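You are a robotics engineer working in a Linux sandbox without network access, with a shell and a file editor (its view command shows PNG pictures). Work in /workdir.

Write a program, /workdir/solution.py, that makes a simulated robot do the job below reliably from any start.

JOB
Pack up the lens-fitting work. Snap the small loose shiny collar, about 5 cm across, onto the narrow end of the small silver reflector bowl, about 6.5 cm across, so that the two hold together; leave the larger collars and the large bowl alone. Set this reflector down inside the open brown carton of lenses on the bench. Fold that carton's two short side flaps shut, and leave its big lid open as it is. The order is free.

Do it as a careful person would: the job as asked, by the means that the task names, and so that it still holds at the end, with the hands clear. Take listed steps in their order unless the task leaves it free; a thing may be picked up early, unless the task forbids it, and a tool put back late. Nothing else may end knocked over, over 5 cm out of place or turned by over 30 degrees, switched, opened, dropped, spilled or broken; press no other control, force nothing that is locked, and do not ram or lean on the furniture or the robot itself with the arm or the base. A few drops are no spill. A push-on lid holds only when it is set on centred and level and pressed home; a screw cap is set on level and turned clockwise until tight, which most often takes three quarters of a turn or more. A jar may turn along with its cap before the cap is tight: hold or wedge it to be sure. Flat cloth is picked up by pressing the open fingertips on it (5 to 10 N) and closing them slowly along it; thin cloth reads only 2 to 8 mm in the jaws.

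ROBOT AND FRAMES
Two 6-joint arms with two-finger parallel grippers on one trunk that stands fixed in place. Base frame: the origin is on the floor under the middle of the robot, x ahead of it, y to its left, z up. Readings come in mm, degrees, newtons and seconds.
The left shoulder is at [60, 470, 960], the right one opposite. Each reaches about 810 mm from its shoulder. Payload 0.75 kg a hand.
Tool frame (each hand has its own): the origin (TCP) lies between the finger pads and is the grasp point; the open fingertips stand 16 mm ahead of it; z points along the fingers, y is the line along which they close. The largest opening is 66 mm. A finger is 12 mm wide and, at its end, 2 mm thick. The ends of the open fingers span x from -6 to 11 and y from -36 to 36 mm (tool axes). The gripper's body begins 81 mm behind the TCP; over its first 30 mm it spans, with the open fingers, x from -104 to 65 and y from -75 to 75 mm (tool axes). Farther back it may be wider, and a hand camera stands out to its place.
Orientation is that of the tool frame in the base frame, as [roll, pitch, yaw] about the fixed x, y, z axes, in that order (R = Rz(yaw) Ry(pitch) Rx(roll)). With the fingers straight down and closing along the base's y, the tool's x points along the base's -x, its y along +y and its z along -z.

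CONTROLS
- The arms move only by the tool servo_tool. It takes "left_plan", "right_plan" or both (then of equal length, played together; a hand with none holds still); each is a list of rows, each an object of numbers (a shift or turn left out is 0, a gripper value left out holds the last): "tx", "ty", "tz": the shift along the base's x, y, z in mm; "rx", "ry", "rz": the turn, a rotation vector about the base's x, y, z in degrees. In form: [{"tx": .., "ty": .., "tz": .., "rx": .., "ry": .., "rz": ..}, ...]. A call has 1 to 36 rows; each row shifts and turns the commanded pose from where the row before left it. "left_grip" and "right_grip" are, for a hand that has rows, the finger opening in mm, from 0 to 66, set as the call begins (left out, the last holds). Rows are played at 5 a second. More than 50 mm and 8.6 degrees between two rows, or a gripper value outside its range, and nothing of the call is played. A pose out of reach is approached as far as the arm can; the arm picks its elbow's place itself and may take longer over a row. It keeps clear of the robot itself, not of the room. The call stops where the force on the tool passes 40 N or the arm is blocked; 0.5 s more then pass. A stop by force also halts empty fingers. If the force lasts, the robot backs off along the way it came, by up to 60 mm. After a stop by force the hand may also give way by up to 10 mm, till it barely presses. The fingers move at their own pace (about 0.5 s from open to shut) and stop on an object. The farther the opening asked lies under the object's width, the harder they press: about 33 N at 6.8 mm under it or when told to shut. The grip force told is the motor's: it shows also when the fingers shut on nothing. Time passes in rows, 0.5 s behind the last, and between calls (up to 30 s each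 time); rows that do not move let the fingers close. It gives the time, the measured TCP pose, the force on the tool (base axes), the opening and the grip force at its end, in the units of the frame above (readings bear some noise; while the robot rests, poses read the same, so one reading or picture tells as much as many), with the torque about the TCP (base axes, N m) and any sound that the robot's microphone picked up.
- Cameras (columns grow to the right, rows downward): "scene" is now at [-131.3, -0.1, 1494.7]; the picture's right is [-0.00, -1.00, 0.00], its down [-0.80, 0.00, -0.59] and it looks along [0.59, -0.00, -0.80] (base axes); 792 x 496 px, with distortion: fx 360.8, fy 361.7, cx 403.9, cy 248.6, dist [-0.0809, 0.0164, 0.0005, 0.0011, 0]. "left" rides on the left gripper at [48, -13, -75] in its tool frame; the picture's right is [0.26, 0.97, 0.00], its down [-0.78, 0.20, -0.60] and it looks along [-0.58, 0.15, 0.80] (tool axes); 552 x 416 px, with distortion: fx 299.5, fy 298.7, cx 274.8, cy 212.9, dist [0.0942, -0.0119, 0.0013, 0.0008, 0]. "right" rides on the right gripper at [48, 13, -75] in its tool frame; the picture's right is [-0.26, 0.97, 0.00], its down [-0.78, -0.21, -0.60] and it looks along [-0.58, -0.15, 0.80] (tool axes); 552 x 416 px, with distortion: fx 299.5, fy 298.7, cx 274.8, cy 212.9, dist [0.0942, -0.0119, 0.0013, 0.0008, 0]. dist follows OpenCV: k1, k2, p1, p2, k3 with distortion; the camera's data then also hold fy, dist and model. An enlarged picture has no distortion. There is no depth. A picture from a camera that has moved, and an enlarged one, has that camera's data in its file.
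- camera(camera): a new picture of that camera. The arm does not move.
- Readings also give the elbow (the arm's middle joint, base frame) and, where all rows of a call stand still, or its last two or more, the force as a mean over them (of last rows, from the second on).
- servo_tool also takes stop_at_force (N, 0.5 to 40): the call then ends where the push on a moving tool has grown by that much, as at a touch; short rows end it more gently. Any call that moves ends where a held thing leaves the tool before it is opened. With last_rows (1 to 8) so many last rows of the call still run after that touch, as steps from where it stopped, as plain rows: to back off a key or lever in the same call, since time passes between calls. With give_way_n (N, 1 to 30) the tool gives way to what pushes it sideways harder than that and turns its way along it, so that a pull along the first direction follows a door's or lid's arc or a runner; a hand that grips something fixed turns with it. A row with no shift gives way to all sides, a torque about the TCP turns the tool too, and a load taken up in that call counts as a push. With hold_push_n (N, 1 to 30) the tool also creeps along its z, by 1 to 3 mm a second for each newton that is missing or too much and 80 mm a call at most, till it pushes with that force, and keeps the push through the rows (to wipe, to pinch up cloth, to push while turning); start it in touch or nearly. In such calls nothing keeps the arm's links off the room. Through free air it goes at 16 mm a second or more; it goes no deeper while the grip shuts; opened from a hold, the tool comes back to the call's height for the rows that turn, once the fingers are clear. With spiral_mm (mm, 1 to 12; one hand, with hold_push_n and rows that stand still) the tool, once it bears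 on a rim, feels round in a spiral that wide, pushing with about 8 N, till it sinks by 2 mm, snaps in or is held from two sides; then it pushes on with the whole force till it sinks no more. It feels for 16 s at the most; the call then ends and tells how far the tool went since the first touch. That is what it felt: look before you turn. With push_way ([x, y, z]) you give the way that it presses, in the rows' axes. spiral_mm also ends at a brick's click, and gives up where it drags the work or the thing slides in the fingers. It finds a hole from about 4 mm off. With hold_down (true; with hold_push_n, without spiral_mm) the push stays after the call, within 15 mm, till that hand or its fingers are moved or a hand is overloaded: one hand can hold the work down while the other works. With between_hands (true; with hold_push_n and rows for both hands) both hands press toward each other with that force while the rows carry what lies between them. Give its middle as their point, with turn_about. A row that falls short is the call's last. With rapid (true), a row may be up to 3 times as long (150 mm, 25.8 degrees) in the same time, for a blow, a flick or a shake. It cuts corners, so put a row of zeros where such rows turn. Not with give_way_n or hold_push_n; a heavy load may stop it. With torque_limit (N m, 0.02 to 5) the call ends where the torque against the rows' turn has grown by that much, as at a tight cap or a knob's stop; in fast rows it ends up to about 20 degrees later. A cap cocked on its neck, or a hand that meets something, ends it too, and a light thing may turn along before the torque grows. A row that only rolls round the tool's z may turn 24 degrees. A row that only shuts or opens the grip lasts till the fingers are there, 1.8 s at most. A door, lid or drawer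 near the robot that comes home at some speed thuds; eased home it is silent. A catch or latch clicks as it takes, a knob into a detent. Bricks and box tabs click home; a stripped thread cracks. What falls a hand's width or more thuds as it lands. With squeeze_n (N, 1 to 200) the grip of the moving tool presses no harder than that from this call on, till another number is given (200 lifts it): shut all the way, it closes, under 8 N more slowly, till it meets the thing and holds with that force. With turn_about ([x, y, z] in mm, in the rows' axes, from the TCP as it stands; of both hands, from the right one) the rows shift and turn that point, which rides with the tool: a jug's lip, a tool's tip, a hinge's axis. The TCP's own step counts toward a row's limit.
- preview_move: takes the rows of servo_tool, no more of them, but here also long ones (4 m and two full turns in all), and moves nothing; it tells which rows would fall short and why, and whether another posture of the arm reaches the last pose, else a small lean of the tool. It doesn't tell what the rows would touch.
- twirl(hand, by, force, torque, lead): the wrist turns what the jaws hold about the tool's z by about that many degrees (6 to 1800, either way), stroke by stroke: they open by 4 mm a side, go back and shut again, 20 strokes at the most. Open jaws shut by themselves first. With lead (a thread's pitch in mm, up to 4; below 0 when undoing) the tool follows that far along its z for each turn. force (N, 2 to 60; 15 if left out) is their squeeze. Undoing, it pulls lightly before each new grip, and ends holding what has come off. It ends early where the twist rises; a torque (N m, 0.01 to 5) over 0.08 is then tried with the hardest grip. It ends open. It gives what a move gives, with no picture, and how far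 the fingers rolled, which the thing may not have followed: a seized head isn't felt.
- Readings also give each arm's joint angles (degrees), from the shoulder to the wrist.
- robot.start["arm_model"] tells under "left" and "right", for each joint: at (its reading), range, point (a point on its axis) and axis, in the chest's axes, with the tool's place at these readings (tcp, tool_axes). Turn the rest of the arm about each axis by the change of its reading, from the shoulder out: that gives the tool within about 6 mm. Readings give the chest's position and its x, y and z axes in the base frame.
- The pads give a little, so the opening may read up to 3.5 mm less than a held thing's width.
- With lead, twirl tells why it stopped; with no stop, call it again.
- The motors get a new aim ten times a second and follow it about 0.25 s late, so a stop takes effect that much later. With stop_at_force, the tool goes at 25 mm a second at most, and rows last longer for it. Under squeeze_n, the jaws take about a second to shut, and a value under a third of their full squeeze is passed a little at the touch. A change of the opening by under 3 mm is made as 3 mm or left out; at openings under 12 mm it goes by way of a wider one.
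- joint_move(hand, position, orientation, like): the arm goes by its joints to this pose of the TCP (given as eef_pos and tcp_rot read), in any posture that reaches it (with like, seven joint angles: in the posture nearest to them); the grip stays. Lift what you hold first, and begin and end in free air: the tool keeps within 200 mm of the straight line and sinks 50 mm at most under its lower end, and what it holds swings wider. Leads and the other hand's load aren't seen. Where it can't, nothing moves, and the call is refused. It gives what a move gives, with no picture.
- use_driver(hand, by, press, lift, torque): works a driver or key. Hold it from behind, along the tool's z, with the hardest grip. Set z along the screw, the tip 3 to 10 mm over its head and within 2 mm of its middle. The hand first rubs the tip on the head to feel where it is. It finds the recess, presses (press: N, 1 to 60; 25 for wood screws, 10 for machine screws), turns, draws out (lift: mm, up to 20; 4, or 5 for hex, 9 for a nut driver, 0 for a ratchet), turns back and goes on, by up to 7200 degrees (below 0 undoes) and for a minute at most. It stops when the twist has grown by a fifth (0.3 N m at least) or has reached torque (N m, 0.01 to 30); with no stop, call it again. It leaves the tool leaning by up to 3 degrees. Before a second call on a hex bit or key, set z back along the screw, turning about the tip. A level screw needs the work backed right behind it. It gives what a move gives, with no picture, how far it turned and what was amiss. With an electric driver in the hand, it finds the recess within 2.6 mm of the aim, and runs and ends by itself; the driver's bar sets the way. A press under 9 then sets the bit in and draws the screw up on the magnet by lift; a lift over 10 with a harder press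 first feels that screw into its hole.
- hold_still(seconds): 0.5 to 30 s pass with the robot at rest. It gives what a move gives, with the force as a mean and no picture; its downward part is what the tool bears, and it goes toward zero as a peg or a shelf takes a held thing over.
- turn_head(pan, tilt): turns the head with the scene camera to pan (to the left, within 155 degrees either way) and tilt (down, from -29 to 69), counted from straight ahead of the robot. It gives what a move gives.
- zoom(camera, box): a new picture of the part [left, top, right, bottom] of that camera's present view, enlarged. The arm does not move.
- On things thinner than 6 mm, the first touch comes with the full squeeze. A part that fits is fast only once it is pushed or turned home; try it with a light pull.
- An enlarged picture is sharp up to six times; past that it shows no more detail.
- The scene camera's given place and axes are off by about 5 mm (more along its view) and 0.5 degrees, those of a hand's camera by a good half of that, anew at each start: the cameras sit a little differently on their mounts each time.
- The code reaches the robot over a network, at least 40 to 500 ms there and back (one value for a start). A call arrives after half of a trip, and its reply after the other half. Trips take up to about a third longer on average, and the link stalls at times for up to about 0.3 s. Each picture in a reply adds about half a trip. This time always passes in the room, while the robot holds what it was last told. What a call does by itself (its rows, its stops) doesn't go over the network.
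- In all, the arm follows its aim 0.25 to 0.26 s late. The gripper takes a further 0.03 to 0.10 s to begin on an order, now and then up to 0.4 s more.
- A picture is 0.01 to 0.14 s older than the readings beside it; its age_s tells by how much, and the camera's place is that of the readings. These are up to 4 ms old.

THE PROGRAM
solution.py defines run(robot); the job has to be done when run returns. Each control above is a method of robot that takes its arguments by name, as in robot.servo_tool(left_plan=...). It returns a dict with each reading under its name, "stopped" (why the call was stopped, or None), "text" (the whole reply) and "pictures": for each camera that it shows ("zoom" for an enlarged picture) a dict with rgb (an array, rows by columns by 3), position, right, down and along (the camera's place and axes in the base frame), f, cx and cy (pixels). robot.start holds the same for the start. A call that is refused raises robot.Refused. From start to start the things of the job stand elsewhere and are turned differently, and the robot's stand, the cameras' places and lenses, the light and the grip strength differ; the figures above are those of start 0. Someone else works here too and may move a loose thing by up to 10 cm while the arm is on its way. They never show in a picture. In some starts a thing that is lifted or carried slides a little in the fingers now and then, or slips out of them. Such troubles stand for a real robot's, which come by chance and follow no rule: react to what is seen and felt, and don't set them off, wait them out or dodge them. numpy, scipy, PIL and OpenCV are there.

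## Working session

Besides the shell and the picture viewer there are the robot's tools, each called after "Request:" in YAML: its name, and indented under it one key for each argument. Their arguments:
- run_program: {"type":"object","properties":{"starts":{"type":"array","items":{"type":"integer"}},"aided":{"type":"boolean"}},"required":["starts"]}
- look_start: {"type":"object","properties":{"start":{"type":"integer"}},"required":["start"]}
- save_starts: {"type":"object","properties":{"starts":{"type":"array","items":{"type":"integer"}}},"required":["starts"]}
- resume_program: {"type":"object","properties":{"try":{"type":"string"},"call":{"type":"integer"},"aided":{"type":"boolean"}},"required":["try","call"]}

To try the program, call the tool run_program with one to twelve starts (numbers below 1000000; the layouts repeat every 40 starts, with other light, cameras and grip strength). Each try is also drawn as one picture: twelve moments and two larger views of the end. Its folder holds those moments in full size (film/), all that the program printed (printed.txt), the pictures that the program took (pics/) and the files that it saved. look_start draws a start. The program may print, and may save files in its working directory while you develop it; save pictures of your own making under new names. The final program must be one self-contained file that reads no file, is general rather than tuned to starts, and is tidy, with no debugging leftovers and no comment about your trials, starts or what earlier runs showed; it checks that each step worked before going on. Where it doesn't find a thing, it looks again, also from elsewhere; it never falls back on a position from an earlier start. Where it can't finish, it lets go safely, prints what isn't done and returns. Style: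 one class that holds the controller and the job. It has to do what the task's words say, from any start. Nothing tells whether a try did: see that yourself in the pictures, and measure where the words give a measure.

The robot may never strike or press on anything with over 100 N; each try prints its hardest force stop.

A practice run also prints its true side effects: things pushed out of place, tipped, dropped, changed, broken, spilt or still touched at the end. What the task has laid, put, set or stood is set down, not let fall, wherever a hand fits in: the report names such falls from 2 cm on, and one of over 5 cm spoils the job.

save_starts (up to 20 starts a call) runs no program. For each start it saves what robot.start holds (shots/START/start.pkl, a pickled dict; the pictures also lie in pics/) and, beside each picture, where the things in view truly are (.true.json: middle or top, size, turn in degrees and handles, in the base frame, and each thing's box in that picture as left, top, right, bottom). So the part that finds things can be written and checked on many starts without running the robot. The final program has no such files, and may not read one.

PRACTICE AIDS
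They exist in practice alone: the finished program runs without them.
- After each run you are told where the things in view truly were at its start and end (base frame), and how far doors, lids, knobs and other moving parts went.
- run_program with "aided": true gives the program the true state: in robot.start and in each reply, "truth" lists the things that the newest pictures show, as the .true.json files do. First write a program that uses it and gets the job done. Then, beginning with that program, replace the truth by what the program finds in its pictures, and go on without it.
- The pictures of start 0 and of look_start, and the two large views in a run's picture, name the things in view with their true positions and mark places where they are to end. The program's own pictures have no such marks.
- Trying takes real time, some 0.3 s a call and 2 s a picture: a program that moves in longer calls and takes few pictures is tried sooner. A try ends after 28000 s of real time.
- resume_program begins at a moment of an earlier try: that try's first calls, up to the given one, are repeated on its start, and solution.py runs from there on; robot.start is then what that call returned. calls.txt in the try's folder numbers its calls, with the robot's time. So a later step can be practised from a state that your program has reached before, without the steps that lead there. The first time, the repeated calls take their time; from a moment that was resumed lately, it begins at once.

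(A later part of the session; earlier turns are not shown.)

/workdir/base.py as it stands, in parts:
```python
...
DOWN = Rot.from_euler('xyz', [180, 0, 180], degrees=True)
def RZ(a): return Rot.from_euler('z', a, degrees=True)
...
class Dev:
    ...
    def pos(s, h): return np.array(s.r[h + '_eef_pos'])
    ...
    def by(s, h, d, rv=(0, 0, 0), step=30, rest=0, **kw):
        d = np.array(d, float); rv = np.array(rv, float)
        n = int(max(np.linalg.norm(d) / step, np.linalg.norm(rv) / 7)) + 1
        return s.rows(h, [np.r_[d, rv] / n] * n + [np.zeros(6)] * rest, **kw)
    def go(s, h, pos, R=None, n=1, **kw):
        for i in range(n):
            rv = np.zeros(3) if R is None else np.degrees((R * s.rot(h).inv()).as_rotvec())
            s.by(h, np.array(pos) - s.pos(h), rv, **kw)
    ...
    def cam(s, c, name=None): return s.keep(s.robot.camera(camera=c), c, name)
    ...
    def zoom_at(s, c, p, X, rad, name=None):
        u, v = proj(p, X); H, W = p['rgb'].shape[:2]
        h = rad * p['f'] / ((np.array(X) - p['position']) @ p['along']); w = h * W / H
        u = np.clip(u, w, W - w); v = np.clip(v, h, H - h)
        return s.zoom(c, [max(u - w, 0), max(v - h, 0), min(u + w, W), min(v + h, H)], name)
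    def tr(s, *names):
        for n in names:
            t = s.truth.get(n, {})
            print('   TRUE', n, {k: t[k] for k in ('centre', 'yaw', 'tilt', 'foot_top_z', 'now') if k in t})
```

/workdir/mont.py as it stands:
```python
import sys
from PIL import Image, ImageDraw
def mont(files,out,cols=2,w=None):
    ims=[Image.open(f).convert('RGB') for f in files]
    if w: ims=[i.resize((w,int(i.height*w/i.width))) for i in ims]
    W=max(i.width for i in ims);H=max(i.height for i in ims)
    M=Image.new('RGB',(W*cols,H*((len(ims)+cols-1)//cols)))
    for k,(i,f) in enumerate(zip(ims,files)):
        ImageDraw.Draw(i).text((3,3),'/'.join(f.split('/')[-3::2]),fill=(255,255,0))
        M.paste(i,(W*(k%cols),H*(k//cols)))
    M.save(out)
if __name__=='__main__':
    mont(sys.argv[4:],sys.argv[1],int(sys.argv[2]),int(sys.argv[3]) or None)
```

View /workdir/v/a.png

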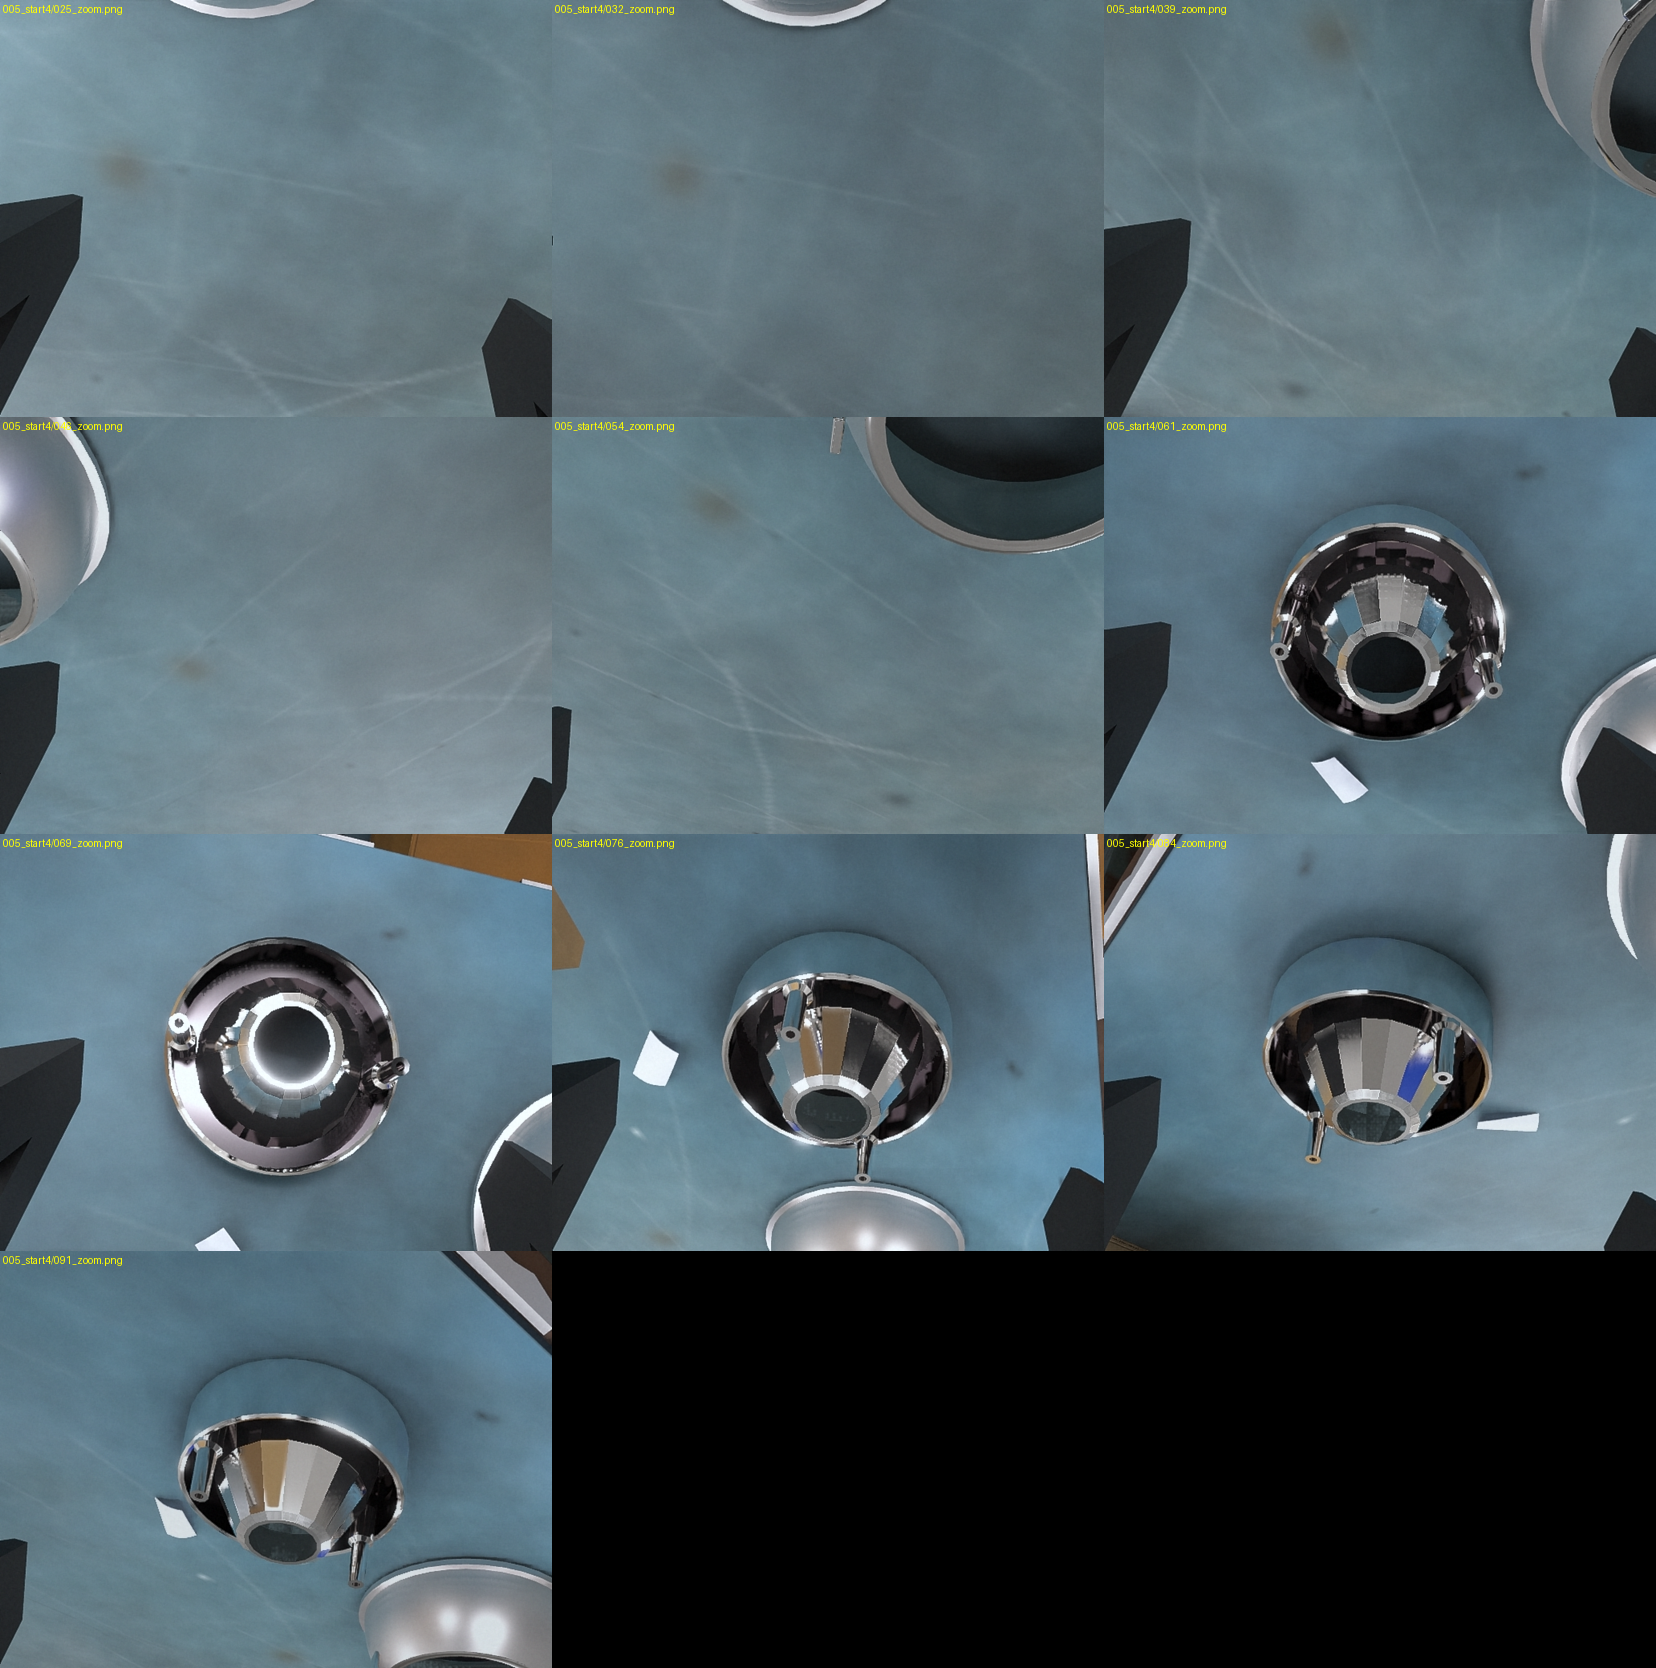

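```bash
cd /workdir; cat > exp2.py <<'E'
def run(robot):
    d = Dev(robot); h = 'left'
    B = np.array([555, 371, 776.]); C = np.array([460, 260, 774.])
    d.go(h, [480, 300, 880], DOWN, rest=10)
    d.by(h, [0, 0, 0], rest=10)
    for v in ([0, 0, 60], [0, 0, -60], [0, 0, 10], [0, 0, -10], [20, 0, 0], [-20, 0, 0], [0, 20, 0], [0, -20, 0], [3, 0, 0], [-3, 0, 0], [0, 3, 0], [0, -3, 0]):
        print('step', v)
        d.by(h, v)
        d.by(h, [0, 0, 0], rest=2); d.by(h, [0, 0, 0], rest=2); d.by(h, [0, 0, 0], rest=10)
    d.go(h, [540, 371, 900], DOWN)
    k = 0
    for yaw, pitch, dist in ((0, 0, 70), (0, -30, 70), (60, 20, 80), (-60, 30, 90), (30, 35, 120)):
        d.cam(h); X = np.array(d.truth['reflector bowl']['centre'])
        R = RZ(yaw) * Rot.from_euler('y', -pitch, degrees=True) * DOWN
        P = X - R.apply([-10, 0, dist])
        d.go(h, [P[0], P[1], 900], R)
        d.go(h, P, R, n=2)
        p = d.cam(h, f'bowl{k}_full')
        d.zoom_at(h, p, X, 45, f'bowl{k}')
        k += 1
        d.by(h, [0, 0, 60])
    print(d.r['text'])
E
cat base.py exp2.py > solution.py
```

```text
(no output)
```

Request:
run_program:
  starts: [4]
  aided: true

```text
start 4: the program ran to its end; ended at 135 s after 86 calls; force stops 0; side effects: none; picture: runs/006_start4/film.png
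truly, at the start (base frame, mm): reflector bowl middle [555.0, 371.0, 776.0], turned -59.0 degrees; lens carton top [462.0, -68.0, 764.0], turned -90.0 degrees; right dust flap middle [428.0, -255.0, 870.0], turned to 196.1 degrees (shut 0.0, open 190.0); left dust flap middle [495.0, 121.0, 869.0], turned to 193.4 degrees (shut 0.0, open 190.0); lens carton lid middle [330.0, -44.0, 819.0], turned to 232.2 degrees (shut 0.0, open 190.0); reflector collar middle [460.0, 260.0, 774.0], turned -90.0 degrees; tuck flap middle [263.0, -33.0, 754.0], turned to 38.0 degrees (shut 0.0, open 100.0); lens carton middle [462.0, -68.0, 820.0], turned -100.0 degrees; tissue paper middle [434.0, -50.0, 786.0], its own corners [[410.0, -20.0, 779.0], [407.0, -75.0, 792.0], [457.0, -77.0, 796.0], [460.0, -22.0, 780.0]], 100% lying open; lens middle [465.0, -94.0, 792.0], turned -88.0 degrees; tissue paper middle [470.0, -110.0, 793.0], its own corners [[427.0, -94.0, 793.0], [444.0, -148.0, 792.0], [512.0, -126.0, 791.0], [495.0, -72.0, 793.0]], 100% lying open; lens middle [465.0, -95.0, 789.0], turned -33.0 degrees; lens middle [463.0, -96.0, 787.0], turned -14.0 degrees; lens middle [463.0, -96.0, 784.0], turned -63.0 degrees; lens middle [464.0, -96.0, 781.0], turned -71.0 degrees; tissue paper middle [510.0, 256.0, 762.0], its own corners [[501.0, 253.0, 764.0], [506.0, 247.0, 760.0], [519.0, 258.0, 760.0], [513.0, 265.0, 760.0]], 100% lying open
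truly, at the end (base frame, mm): reflector bowl middle [555.0, 371.0, 776.0], turned -59.0 degrees; lens carton top [462.0, -68.0, 764.0], turned -90.0 degrees; right dust flap middle [428.0, -255.0, 870.0], turned to 196.1 degrees (shut 0.0, open 190.0); left dust flap middle [495.0, 121.0, 869.0], turned to 193.4 degrees (shut 0.0, open 190.0); reflector collar middle [460.0, 260.0, 774.0], turned -90.0 degrees; tissue paper middle [510.0, 256.0, 762.0], its own corners [[501.0, 253.0, 764.0], [506.0, 247.0, 760.0], [519.0, 258.0, 760.0], [513.0, 265.0, 760.0]], 100% lying open; lens carton lid middle [330.0, -44.0, 819.0], turned to 232.2 degrees (shut 0.0, open 190.0); large reflector collar middle [712.0, 483.0, 780.0], turned -28.0 degrees; large reflector collar middle [568.0, 602.0, 780.0], turned -22.0 degrees; tuck flap middle [263.0, -33.0, 754.0], turned to 38.0 degrees (shut 0.0, open 100.0); lens carton middle [462.0, -68.0, 820.0], turned -100.0 degrees; tissue paper middle [434.0, -50.0, 786.0], its own corners [[410.0, -20.0, 779.0], [407.0, -75.0, 792.0], [457.0, -77.0, 796.0], [460.0, -22.0, 780.0]], 100% lying open; tissue paper middle [470.0, -110.0, 793.0], its own corners [[427.0, -94.0, 793.0], [444.0, -148.0, 792.0], [512.0, -126.0, 791.0], [495.0, -72.0, 793.0]], 100% lying open; tissue paper middle [488.0, -20.0, 782.0], its own corners [[432.0, -7.0, 778.0], [463.0, -66.0, 799.0], [545.0, -35.0, 784.0], [514.0, 29.0, 774.0]], 99% lying open; large reflector collar middle [738.0, 572.0, 780.0], turned -42.0 degrees; tissue paper middle [470.0, -160.0, 790.0], its own corners [[425.0, -136.0, 798.0], [431.0, -182.0, 770.0], [515.0, -185.0, 785.0], [509.0, -129.0, 788.0]], 92% lying open
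truly, parts that move: right dust flap turns from 0 (shut) to 190 (open) degrees: 196.1 at the start, 196.1 to 196.1 on the way, 196.1 at the end; left dust flap turns from 0 (shut) to 190 (open) degrees: 193.4 at the start, 193.4 to 193.4 on the way, 193.4 at the end; lens carton lid turns from 0 (shut) to 190 (open) degrees: 232.2 at the start, 232.2 to 232.2 on the way, 232.2 at the end; tuck flap turns from 0 (shut) to 100 (open) degrees: 38 at the start, 38 to 38 on the way, 38 at the end
.1, 899.8] [-180.0, 0.0, 180.0] F [-20.6, 3.1, -1.9] op 66.0 0.1  
 l 97.4 [549.3, 371.3, 852.0] [-180.0, 0.4, -179.9] F [3.9, -1.3, 6.8] op 66.0 0.1  
 l 98.6 [544.6, 372.2, 842.7] [180.0, 0.1, -179.9] F [6.5, -0.9, 4.8] op 66.0 0.0  
 l 101.1 [540.4, 373.1, 877.9] [179.4, -2.5, -179.9] F [-1.3, 0.8, -8.8] op 66.0 0.0  
 l 103.4 [575.2, 369.6, 916.4] [-179.4, -18.6, 179.7] F [-6.0, 0.5, 2.3] op 66.0 0.1  
 l 104.4 [572.6, 370.4, 909.3] [-179.7, -20.2, 179.7] F [-12.7, 2.1, 0.1] op 66.0 0.1  
 l 105.6 [570.2, 370.4, 891.1] [-179.9, -22.1, 179.8] F [-7.6, 1.2, -3.1] op 66.0 0.0  
 l 107.8 [568.8, 371.2, 901.4] [-179.8, -22.0, 179.7] F [-6.8, 0.8, -2.7] op 66.0 0.1  
 l 111.4 [538.0, 339.8, 896.4] [177.8, 20.9, -120.8] F [20.9, -9.0, -1.8] op 66.0 0.0  
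 l 112.7 [536.2, 336.3, 867.3] [-177.8, 20.6, -118.9] F [5.1, -2.8, 5.0] op 66.0 0.0  
 l 113.7 [533.1, 340.5, 846.0] [179.4, 20.3, -120.4] F [-11.9, 4.0, 3.0] op 66.0 0.2  
 l 116.2 [534.1, 341.8, 885.0] [177.2, 20.0, -121.3] F [-0.8, 0.9, -9.0] op 66.0 0.1  
 l 121.2 [529.5, 416.9, 919.5] [-175.8, 29.5, 121.5] F [-16.6, -1.2, -1.4] op 66.0 0.1  
 l 122.7 [530.0, 419.3, 854.2] [179.4, 30.6, 119.5] F [3.4, 1.5, 5.9] op 66.0 0.2  
 l 123.7 [528.9, 417.1, 848.5] [180.0, 30.2, 120.2] F [3.8, 1.5, 5.4] op 66.0 0.1  
 l 126.2 [524.0, 416.3, 885.5] [-177.2, 28.8, 121.6] F [-1.7, -0.6, -10.4] op 66.0 0.0  
 l 130.1 [491.1, 334.7, 917.7] [176.2, 35.7, -152.0] F [-11.3, 8.3, 0.8] op 66.0 0.1  
 l 131.3 [491.8, 330.3, 876.2] [-179.6, 35.3, -149.6] F [2.1, -2.6, 6.3] op 66.0 0.1  
 l 132.4 [488.2, 332.0, 867.1] [-179.8, 35.1, -149.7] F [2.6, -2.8, 6.0] op 66.0 0.0  
 l 135.0 [483.5, 335.0, 905.1] [177.6, 33.9, -151.5] F [-0.9, -0.1, -10.2] op 66.0 0.0  
clock: 135.0
left_eef_pos: [483.5, 335.0, 905.1]
left_tcp_rot: [177.6, 33.9, -151.5]
left_contact_force: [-0.9, -0.1, -10.2]
left_torque: [-0.18, -0.2, -0.21]
left_opening: 66.0
left_finger_force: 0.0
left_joint angles: [30.7, 14.5, 0.0, 108.8, -41.9, 48.5, 86.2]
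left_elbow: [174.0, 402.2, 1236.1]
right_eef_pos: [275.0, -92.9, 1105.1]
right_tcp_rot: [-179.4, -0.5, -179.9]
right_contact_force: [-0.9, 0.7, -0.4]
right_torque: [0.02, 0.0, -0.01]
right_opening: 66.0
right_finger_force: 0.1
right_joint angles: [60.2, 17.4, 0.0, 57.8, 0.2, 105.5, 60.1]
right_elbow: [133.2, -342.9, 1227.9]
left joints allow a turn about the tool's z of: [260.0, -90.0]
chest position: [-0.0, 0.0, 960.3]
chest axes: [[1.0, 0.0, 0.0], [0.0, 1.0, 0.0], [0.0, 0.0, 1.0]]
head pan, tilt: [-3.8, 49.8]
```

```bash
cd /workdir; head -63 runs/006_start4/printed.txt | cut -c1-85; python3 mont.py v/a.png 3 0 $(ls runs/006_start4/pics/*zoom.png)
```

```text
 l 4.7 [476.2, 301.3, 882.8] [-179.7, -0.2, -179.9] F [-11.6, 4.0, 1.5] op 66.0 0.2  
 l 7.8 [476.9, 301.3, 882.7] [-179.7, -0.2, -179.9] F [-9.7, 3.5, 2.4] op 66.0 0.1  
step [0, 0, 60]
 l 9.2 [477.0, 302.6, 923.0] [179.6, -2.0, -179.9] F [-0.8, -1.2, -8.9] op 66.0 0.1  
 l 10.7 [477.2, 302.6, 923.8] [179.6, -1.9, -179.9] F [-0.1, -0.1, -8.4] op 66.0 0.0 
 l 12.1 [477.5, 302.6, 924.9] [179.7, -1.9, -179.9] F [0.8, -0.6, -7.9] op 66.0 0.0  
 l 15.2 [478.3, 302.5, 926.3] [179.7, -1.7, -179.9] F [2.6, -1.7, -6.3] op 66.0 0.1  
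step [0, 0, -60]
 l 16.6 [480.3, 301.3, 886.4] [-179.4, 0.5, -179.8] F [2.0, -0.7, 4.7] op 66.0 0.0  
 l 18.1 [479.9, 301.5, 884.8] [-179.4, 0.4, -179.8] F [1.9, -0.7, 5.6] op 66.0 0.0  
 l 19.5 [479.6, 301.5, 884.3] [-179.5, 0.3, -179.8] F [1.6, -0.7, 4.8] op 66.0 0.1  
 l 22.6 [479.3, 301.6, 883.9] [-179.5, 0.2, -179.8] F [0.1, -0.2, 5.3] op 66.0 0.0  
step [0, 0, 10]
 l 23.6 [475.7, 302.9, 883.7] [-179.9, -0.8, -179.8] F [-7.1, 3.1, -4.3] op 66.0 0.0 
 l 25.2 [475.7, 302.9, 884.2] [-179.9, -0.8, -179.8] F [-8.7, 3.8, -4.7] op 66.0 0.1 
 l 26.7 [476.1, 302.7, 884.6] [-179.9, -0.7, -179.8] F [-7.9, 2.7, -3.4] op 66.0 0.0 
 l 29.7 [476.7, 302.6, 885.0] [-179.8, -0.6, -179.9] F [-4.5, 1.6, -3.2] op 66.0 0.0 
step [0, 0, -10]
 l 30.8 [479.7, 301.3, 884.6] [-179.4, 0.3, -179.8] F [4.8, -1.7, 5.3] op 66.0 0.1  
 l 32.3 [479.4, 301.4, 884.1] [-179.5, 0.2, -179.9] F [3.1, -1.4, 5.1] op 66.0 0.0  
 l 33.7 [479.3, 301.2, 883.7] [-179.5, 0.2, -179.9] F [3.8, -1.0, 5.5] op 66.0 0.1  
 l 36.7 [478.7, 301.3, 883.0] [-179.5, 0.1, -179.9] F [1.9, -0.3, 4.6] op 66.0 0.1  
step [20, 0, 0]
 l 37.8 [494.4, 301.8, 881.3] [-179.5, 0.0, -179.9] F [-17.2, 6.2, -0.9] op 66.0 0.0 
 l 39.2 [495.8, 301.3, 881.0] [-179.5, 0.0, -179.9] F [-16.6, 5.1, -0.7] op 66.0 0.0 
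 l 40.7 [496.1, 301.2, 881.1] [-179.5, 0.1, -179.8] F [-14.5, 5.6, -0.4] op 66.0 0.1 
 l 43.7 [496.6, 301.4, 881.4] [-179.5, 0.1, -179.8] F [-11.3, 3.8, -0.4] op 66.0 0.1 
step [-20, 0, 0]
 l 44.8 [476.7, 302.8, 868.4] [179.8, -1.6, -179.9] F [18.2, -6.7, -2.4] op 66.0 0.0 
 l 46.3 [475.5, 302.7, 867.7] [179.8, -1.7, -179.9] F [17.3, -6.0, -3.7] op 66.0 0.1 
 l 47.8 [475.3, 302.7, 867.8] [179.8, -1.6, -179.9] F [16.2, -6.6, -3.0] op 66.0 0.1 
 l 50.8 [475.0, 302.6, 868.2] [179.8, -1.6, 180.0] F [12.5, -5.0, -3.9] op 66.0 0.0  
step [0, 20, 0]
 l 51.9 [475.5, 319.4, 867.9] [179.9, -1.6, -179.9] F [17.5, -7.0, -2.2] op 66.0 0.2 
 l 53.3 [475.2, 320.3, 868.5] [179.9, -1.5, -179.9] F [17.4, -6.2, -2.7] op 66.0 0.1 
 l 54.8 [475.1, 320.4, 868.6] [179.9, -1.5, -179.9] F [16.3, -6.5, -3.5] op 66.0 0.1 
 l 57.9 [474.9, 320.6, 869.0] [179.9, -1.5, -179.8] F [12.6, -4.6, -3.6] op 66.0 0.1 
step [0, -20, 0]
 l 58.9 [475.4, 303.3, 875.8] [-179.8, -0.6, -179.9] F [-9.8, 4.7, -3.4] op 66.0 0.1 
 l 60.3 [476.1, 301.7, 876.9] [-179.7, -0.5, -179.9] F [-10.6, 5.5, -2.2] op 66.0 0.0
 l 61.8 [476.3, 301.5, 877.2] [-179.7, -0.4, -179.9] F [-8.3, 4.6, -2.0] op 66.0 0.1 
 l 64.8 [476.6, 301.3, 877.8] [-179.7, -0.4, 180.0] F [-6.1, 3.0, -1.8] op 66.0 0.1  
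step [3, 0, 0]
 l 65.9 [477.9, 300.7, 879.1] [-179.6, -0.2, -180.0] F [-13.9, 6.0, -2.1] op 66.0 0.0
 l 67.3 [478.7, 300.4, 880.4] [-179.5, -0.1, -180.0] F [-14.2, 4.5, -2.0] op 66.0 0.0
 l 68.8 [479.1, 300.4, 880.5] [-179.5, -0.1, -179.9] F [-12.5, 3.4, -1.3] op 66.0 0.0
 l 71.8 [480.0, 300.2, 880.7] [-179.5, 0.0, -179.9] F [-9.5, 3.4, 0.5] op 66.0 0.1  
step [-3, 0, 0]
 l 72.9 [478.6, 300.8, 879.7] [-179.6, -0.2, -179.9] F [8.6, -2.3, 3.5] op 66.0 0.1  
 l 74.3 [478.2, 300.9, 879.3] [-179.6, -0.3, -179.9] F [7.3, -2.5, 3.5] op 66.0 0.0  
 l 75.8 [478.1, 300.9, 878.9] [-179.6, -0.3, -179.9] F [6.4, -2.3, 3.2] op 66.0 0.1  
 l 78.9 [477.6, 300.9, 878.4] [-179.7, -0.4, 180.0] F [5.0, 0.2, 1.4] op 66.0 0.1  
step [0, 3, 0]
 l 79.9 [478.1, 302.5, 878.5] [-179.7, -0.4, -179.9] F [8.0, -4.4, 2.4] op 66.0 0.1  
 l 81.4 [477.9, 302.7, 878.3] [-179.7, -0.4, -179.9] F [7.5, -2.8, 2.4] op 66.0 0.1  
 l 82.9 [477.8, 302.9, 878.0] [-179.7, -0.4, -179.9] F [5.4, -2.2, 1.9] op 66.0 0.1  
 l 85.9 [477.6, 303.0, 877.7] [-179.7, -0.5, -179.9] F [3.9, -2.5, 1.2] op 66.0 0.0  
step [0, -3, 0]
 l 87.0 [477.3, 302.2, 877.7] [-179.7, -0.5, -179.9] F [-0.4, 0.7, -0.3] op 66.0 0.0 
 l 88.4 [477.3, 302.1, 877.7] [-179.7, -0.5, -179.9] F [-0.6, 1.3, 0.5] op 66.0 0.0  
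 l 89.8 [477.3, 302.0, 877.7] [-179.7, -0.5, -179.9] F [0.2, 0.6, 0.5] op 66.0 0.1  
 l 92.9 [477.3, 301.8, 877.8] [-179.7, -0.5, 180.0] F [-1.2, 0.8, 0.5] op 66.0 0.0  
 l 94.5 [536.8, 368.5, 904.1] [-179.6, 0.3, -179.9] F [-19.8, 4.2, -1.6] op 66.0 0.0 
```

View /workdir/v/a.png

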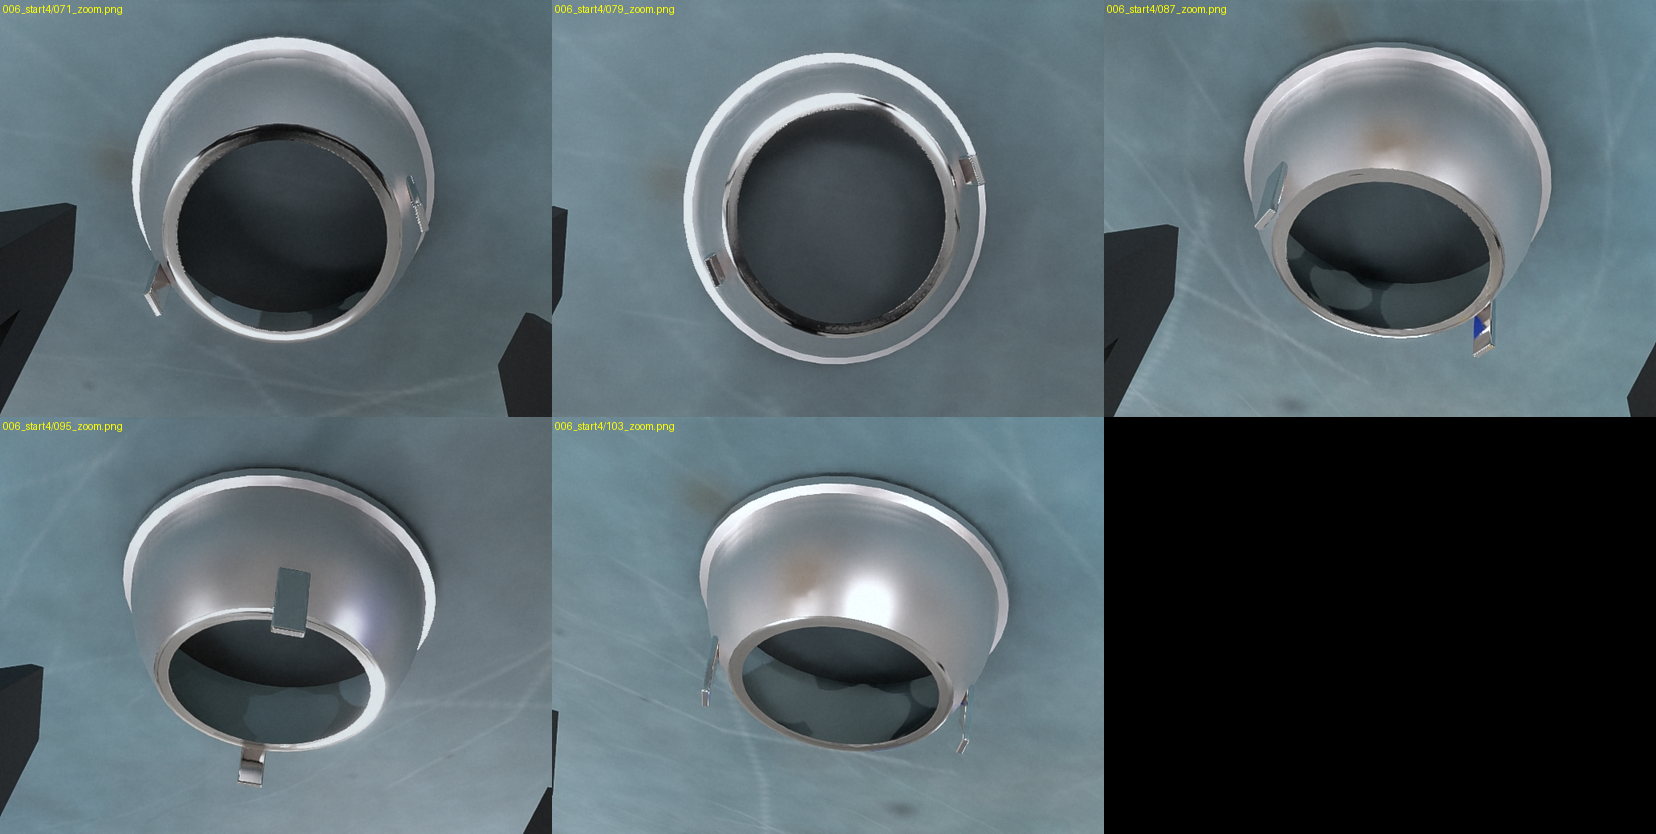

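```bash
cd /workdir
cat > exp3.py <<'E'
def run(robot):
    d = Dev(robot); h = 'left'
    d.go(h, [450, 260, 880], DOWN)
    d.cam(h); C = np.array(d.truth['reflector collar']['centre'])
    d.go(h, [C[0], C[1], 830], DOWN, n=2)
    d.cam(h, 'a')
    d.go(h, [C[0], C[1], 800], DOWN)
    d.cam(h, 'b')
    d.go(h, [C[0], C[1], 788], DOWN)
    d.by(h, [0, 0, -25], step=2, stop_at_force=6, tag='touch')
    d.cam(h, 'c')
    d.by(h, [0, 0, 12], tag='up')
    d.by(h, [0, 0, 0], grip=40, rest=3, tag='grip')
    d.cam(h, 'd'); d.tr('reflector collar')
    d.by(h, [0, 0, 100], tag='lift')
    p = d.cam(h, 'e'); d.tr('reflector collar', 'reflector bowl')
    B = np.array(d.truth['reflector bowl']['centre']); yaw = d.truth['reflector bowl']['yaw']
    # show the underside to the head camera
    R = Rot.from_euler('y', 100, degrees=True) * DOWN
    R = RZ(-60) * Rot.from_euler('y', -100, degrees=True) * DOWN
    d.go(h, [420, 260, 1000], DOWN)
    d.go(h, [400, 130, 1080], RZ(-100) * Rot.from_euler('y', -100, degrees=True) * DOWN, n=2)
    d.go('right', [330, -100, 1100], RZ(80) * Rot.from_euler('y', -55, degrees=True) * DOWN, n=2)
    p = d.cam('right', 'f'); d.tr('reflector collar')
    d.zoom_at('right', p, d.pos(h), 50, 'g')
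    p = d.cam('scene', 'h')
    d.zoom_at('scene', p, d.pos(h), 50, 'i')
E
cat base.py exp3.py > solution.py
```

```text
(no output)
```

Request:
run_program:
  starts: [4]
  aided: true

```text
start 4: the program ran to its end; ended at 32 s after 24 calls; force stops 0; side effects: bowl/cap is still touched; picture: runs/007_start4/film.png
truly, at the start (base frame, mm): reflector bowl middle [555.0, 371.0, 776.0], turned -59.0 degrees; lens carton top [462.0, -68.0, 764.0], turned -90.0 degrees; right dust flap middle [428.0, -255.0, 870.0], turned to 196.1 degrees (shut 0.0, open 190.0); left dust flap middle [495.0, 121.0, 869.0], turned to 193.4 degrees (shut 0.0, open 190.0); lens carton lid middle [330.0, -44.0, 819.0], turned to 232.2 degrees (shut 0.0, open 190.0); reflector collar middle [460.0, 260.0, 774.0], turned -90.0 degrees; tuck flap middle [263.0, -33.0, 754.0], turned to 38.0 degrees (shut 0.0, open 100.0); lens carton middle [462.0, -68.0, 820.0], turned -100.0 degrees; tissue paper middle [434.0, -50.0, 786.0], its own corners [[410.0, -20.0, 779.0], [407.0, -75.0, 792.0], [457.0, -77.0, 796.0], [460.0, -22.0, 780.0]], 100% lying open; lens middle [465.0, -94.0, 792.0], turned -88.0 degrees; tissue paper middle [470.0, -110.0, 793.0], its own corners [[427.0, -94.0, 793.0], [444.0, -148.0, 792.0], [512.0, -126.0, 791.0], [495.0, -72.0, 793.0]], 100% lying open; lens middle [465.0, -95.0, 789.0], turned -33.0 degrees; lens middle [463.0, -96.0, 787.0], turned -14.0 degrees; lens middle [463.0, -96.0, 784.0], turned -63.0 degrees; lens middle [464.0, -96.0, 781.0], turned -71.0 degrees; tissue paper middle [510.0, 256.0, 762.0], its own corners [[501.0, 253.0, 764.0], [506.0, 247.0, 760.0], [519.0, 258.0, 760.0], [513.0, 265.0, 760.0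]], 100% lying open
truly, at the end (base frame, mm): reflector bowl middle [555.0, 371.0, 776.0], turned -59.0 degrees; right dust flap middle [428.0, -255.0, 870.0], turned to 196.1 degrees (shut 0.0, open 190.0); left dust flap middle [495.0, 121.0, 869.0], turned to 193.4 degrees (shut 0.0, open 190.0); reflector collar middle [397.0, 126.0, 1087.0], turned 169.0 degrees; lens carton lid middle [330.0, -44.0, 819.0], turned to 232.2 degrees (shut 0.0, open 190.0); lens carton middle [462.0, -68.0, 820.0], turned -100.0 degrees; tissue paper middle [470.0, -110.0, 793.0], its own corners [[427.0, -94.0, 793.0], [444.0, -148.0, 792.0], [512.0, -126.0, 791.0], [495.0, -72.0, 793.0]], 100% lying open; tissue paper middle [473.0, -166.0, 794.0], its own corners [[437.0, -136.0, 799.0], [430.0, -187.0, 788.0], [509.0, -192.0, 778.0], [516.0, -146.0, 800.0]], 94% lying open; tissue paper middle [470.0, -160.0, 790.0], its own corners [[425.0, -136.0, 798.0], [431.0, -182.0, 770.0], [515.0, -185.0, 785.0], [509.0, -129.0, 788.0]], 92% lying open; tuck flap middle [263.0, -33.0, 754.0], turned to 38.0 degrees (shut 0.0, open 100.0); tissue paper middle [494.0, -26.0, 790.0], its own corners [[489.0, 25.0, 788.0], [442.0, -23.0, 790.0], [500.0, -75.0, 793.0], [546.0, -30.0, 785.0]], 99% lying open; tissue paper middle [487.0, -25.0, 786.0], its own corners [[444.0, 13.0, 784.0], [438.0, -47.0, 800.0], [531.0, -63.0, 790.0], [538.0, 1.0, 785.0]], 96% lying open; tissue paper middle [488.0, -20.0, 782.0], its own corners [[432.0, -7.0, 778.0], [463.0, -66.0, 799.0], [545.0, -35.0, 784.0], [514.0, 29.0, 774.0]], 99% lying open; electric screwdriver middle [526.0, -405.0, 1085.0], turned -60.0 degrees; right direction switch middle [504.0, -418.0, 1143.0], slid to -0.0 (shut 0.0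, open 10.0); right torque collar middle [525.0, -405.0, 971.0], turned to 60.0 degrees (shut 0.0, open 200.0)
truly, parts that move: right dust flap turns from 0 (shut) to 190 (open) degrees: 196.1 at the start, 196.1 to 196.1 on the way, 196.1 at the end; left dust flap turns from 0 (shut) to 190 (open) degrees: 193.4 at the start, 193.4 to 193.4 on the way, 193.4 at the end; lens carton lid turns from 0 (shut) to 190 (open) degrees: 232.2 at the start, 232.2 to 232.2 on the way, 232.2 at the end; tuck flap turns from 0 (shut) to 100 (open) degrees: 38 at the start, 38 to 38 on the way, 38 at the end; right direction switch slides from 0 (shut) to 10 (open) mm: -0 at the start, -0 to -0 on the way, -0 at the end; right torque collar turns from 0 (shut) to 200 (open) degrees: 60 at the start, 60 to 60 on the way, 60 at the end
 l 2.5 [446.7, 261.2, 884.6] [-179.8, -0.1, -179.9] F [-12.8, 6.7, 0.5] op 66.0 0.1  
 l 4.3 [461.5, 260.3, 830.9] [-179.5, 0.3, -180.0] F [-2.2, 1.1, 5.4] op 66.0 0.1  
 l 5.5 [461.8, 260.4, 829.4] [-179.6, 0.4, -179.9] F [-2.7, 2.0, 3.8] op 66.0 0.1  
 l 7.0 [460.3, 259.1, 802.1] [179.6, -0.3, 179.7] F [3.6, -1.3, 5.4] op 66.0 0.1  
 l 8.7 [459.7, 258.2, 787.6] [179.9, 0.0, 179.9] F [3.7, -2.3, 5.5] op 66.0 0.1  
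touch l 11.3 [459.4, 259.4, 776.1] [-180.0, 0.0, 180.0] F [-4.9, 3.2, -0.3] op 65.8 0.1 stopped in row 9 (left hand): the force on the tool changed by as much as was asked; the commanded pose now lies on the row's line, as far along as the tool got 
up l 12.9 [454.9, 261.9, 776.1] [179.3, -1.3, 180.0] F [0.5, -0.9, -7.7] op 66.0 0.1  
grip l 14.8 [455.2, 261.6, 777.1] [179.3, -1.3, 180.0] F [2.3, -0.9, -2.7] op 50.8 33.4  
   TRUE reflector collar {'centre': [460.0, 260.0, 775.0], 'yaw': -90.0, 'tilt': 0, 'foot_top_z': [761.0, 789.0]}
lift l 17.0 [457.7, 260.7, 872.1] [179.1, -1.6, -179.9] F [-1.0, -0.2, -9.3] op 50.8 33.4  
   TRUE reflector collar {'centre': [463.0, 259.0, 870.0], 'yaw': -90.0, 'tilt': 0, 'foot_top_z': [856.0, 884.0]}
   TRUE reflector bowl {'centre': [555.0, 371.0, 776.0], 'yaw': -59.0, 'tilt': 0, 'foot_top_z': [760.0, 793.0]}
 l 19.3 [426.3, 257.7, 1004.3] [180.0, 0.1, -179.8] F [1.2, -1.1, -9.3] op 50.8 33.3  
 l 23.9 [399.1, 129.8, 1093.3] [-2.6, 78.3, -103.5] F [-12.5, 5.7, 1.5] op 50.8 33.1  
 l 25.0 [399.6, 129.0, 1087.5] [5.0, 79.0, -96.0] F [2.6, -0.7, 5.1] op 50.8 32.8  
 r 28.6 [331.2, -99.0, 1100.6] [178.2, 54.5, -100.6] F [4.4, 6.2, 3.0] op 66.0 0.1  
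 r 29.7 [331.9, -100.2, 1094.1] [178.4, 54.5, -100.8] F [11.4, 8.1, 4.1] op 66.0 0.1  
   TRUE reflector collar {'centre': [397.0, 126.0, 1087.0], 'yaw': 169.0, 'tilt': 100, 'foot_top_z': [1059.0, 1116.0]}
```

```bash
cd /workdir; R=$(ls -d runs/* | tail -1); python3 mont.py v/a.png 3 552 $(ls $R/pics/*.png | tail -9)
```

```text
(no output)
```

View /workdir/v/a.png

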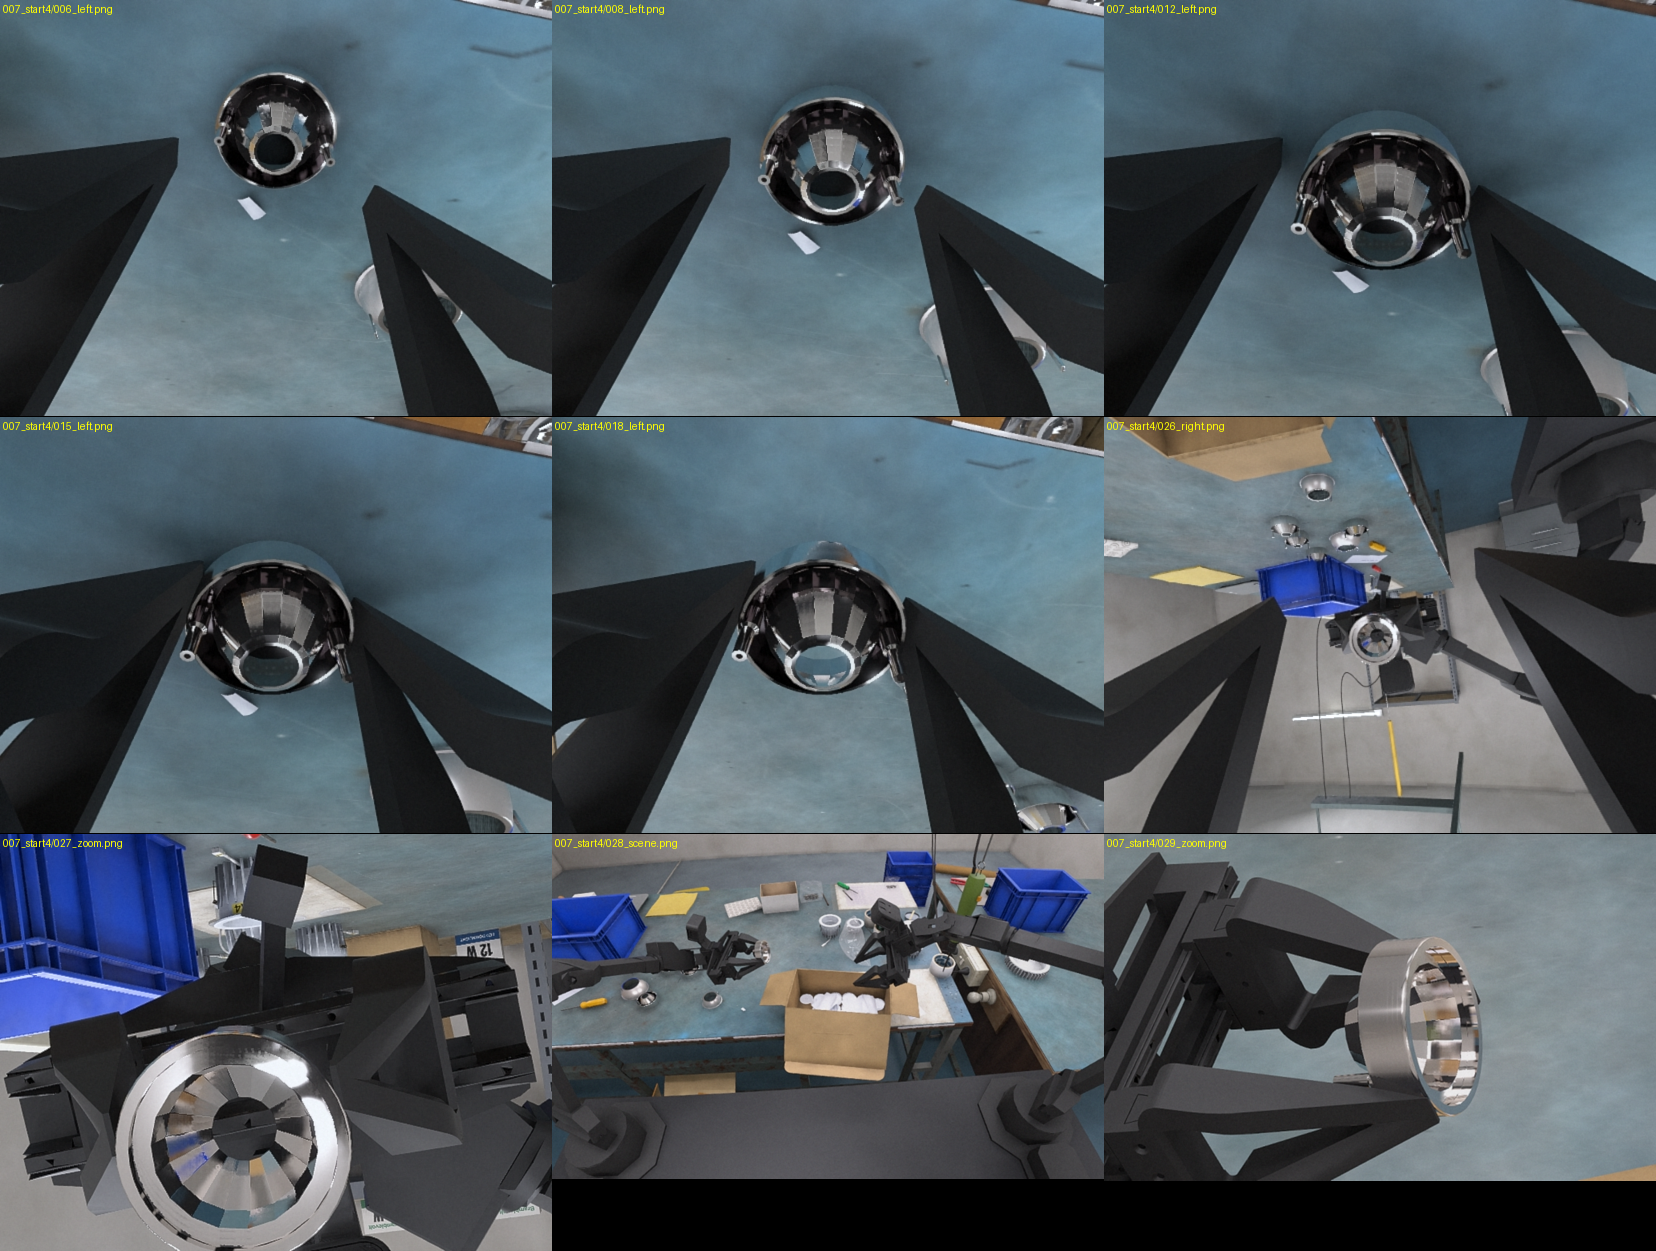

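```bash
cd /workdir; cat runs/007_start4/calls.txt | head -18 | tr '\n' ';'; cat > exp4.py <<'E'
def extra(r):
    for l in r['text'].split('\n'):
        if not l.startswith(('left_', 'right_', 'chest', 'head', 'clock', 'left joints', 'right joints')): print('    >', l)
def run(robot):
    d = Dev(robot); h = 'left'
    d.cam(h); B = np.array(d.truth['reflector bowl']['centre']); yaw = d.truth['reflector bowl']['yaw']
    R = RZ((yaw + 90) % 180 - 90) * DOWN
    d.go(h, [B[0], B[1], 870], R)
    for z in (845, 830, 822, 818):
        d.cam(h); d.tr('reflector collar', 'reflector bowl')
        B = np.array(d.truth['reflector bowl']['centre']); C = np.array(d.truth['reflector collar']['centre'])
        P = d.pos(h) + B - C; P[2] = z
        d.go(h, P, R, rest=2)
    def look(n):
        d.cam(h, n); d.tr('reflector collar', 'reflector bowl')
        d.zoom_at('scene', robot.start['pictures'].get('scene') or d.sp, B + [0, 0, 10], 45, n + 's')
    d.sp = d.cam('scene')
    look('a')
    extra(d.by(h, [0, 0, -30], step=1.5, stop_at_force=5, tag='touch'))
    look('b')
    for f in (8, 15, 25):
        extra(d.by(h, [0, 0, 0], rest=8, hold_push_n=f, tag='push'))
        look('c%d' % f)
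    extra(d.by(h, [0, 0, 60], step=10, tag='lift'))
    look('d')
E
cat base.py exp4.py > solution.py
```

```text
1 2.5 s servo_tool;2 2.9 s camera;3 4.3 s servo_tool;4 5.5 s servo_tool;5 5.8 s camera;6 7.0 s servo_tool;7 7.4 s camera;8 8.7 s servo_tool;9 11.3 s servo_tool;10 11.7 s camera;11 12.9 s servo_tool;12 14.8 s servo_tool;13 15.1 s camera;14 17.0 s servo_tool;15 17.3 s camera;16 19.3 s servo_tool;17 23.9 s servo_tool;18 25.0 s servo_tool;
```

```bash
cd /workdir; sed -i "s/robot.start\['pictures'\].get('scene') or d.sp/d.sp/" exp4.py; cat base.py exp4.py > solution.py
```

```text
(no output)
```

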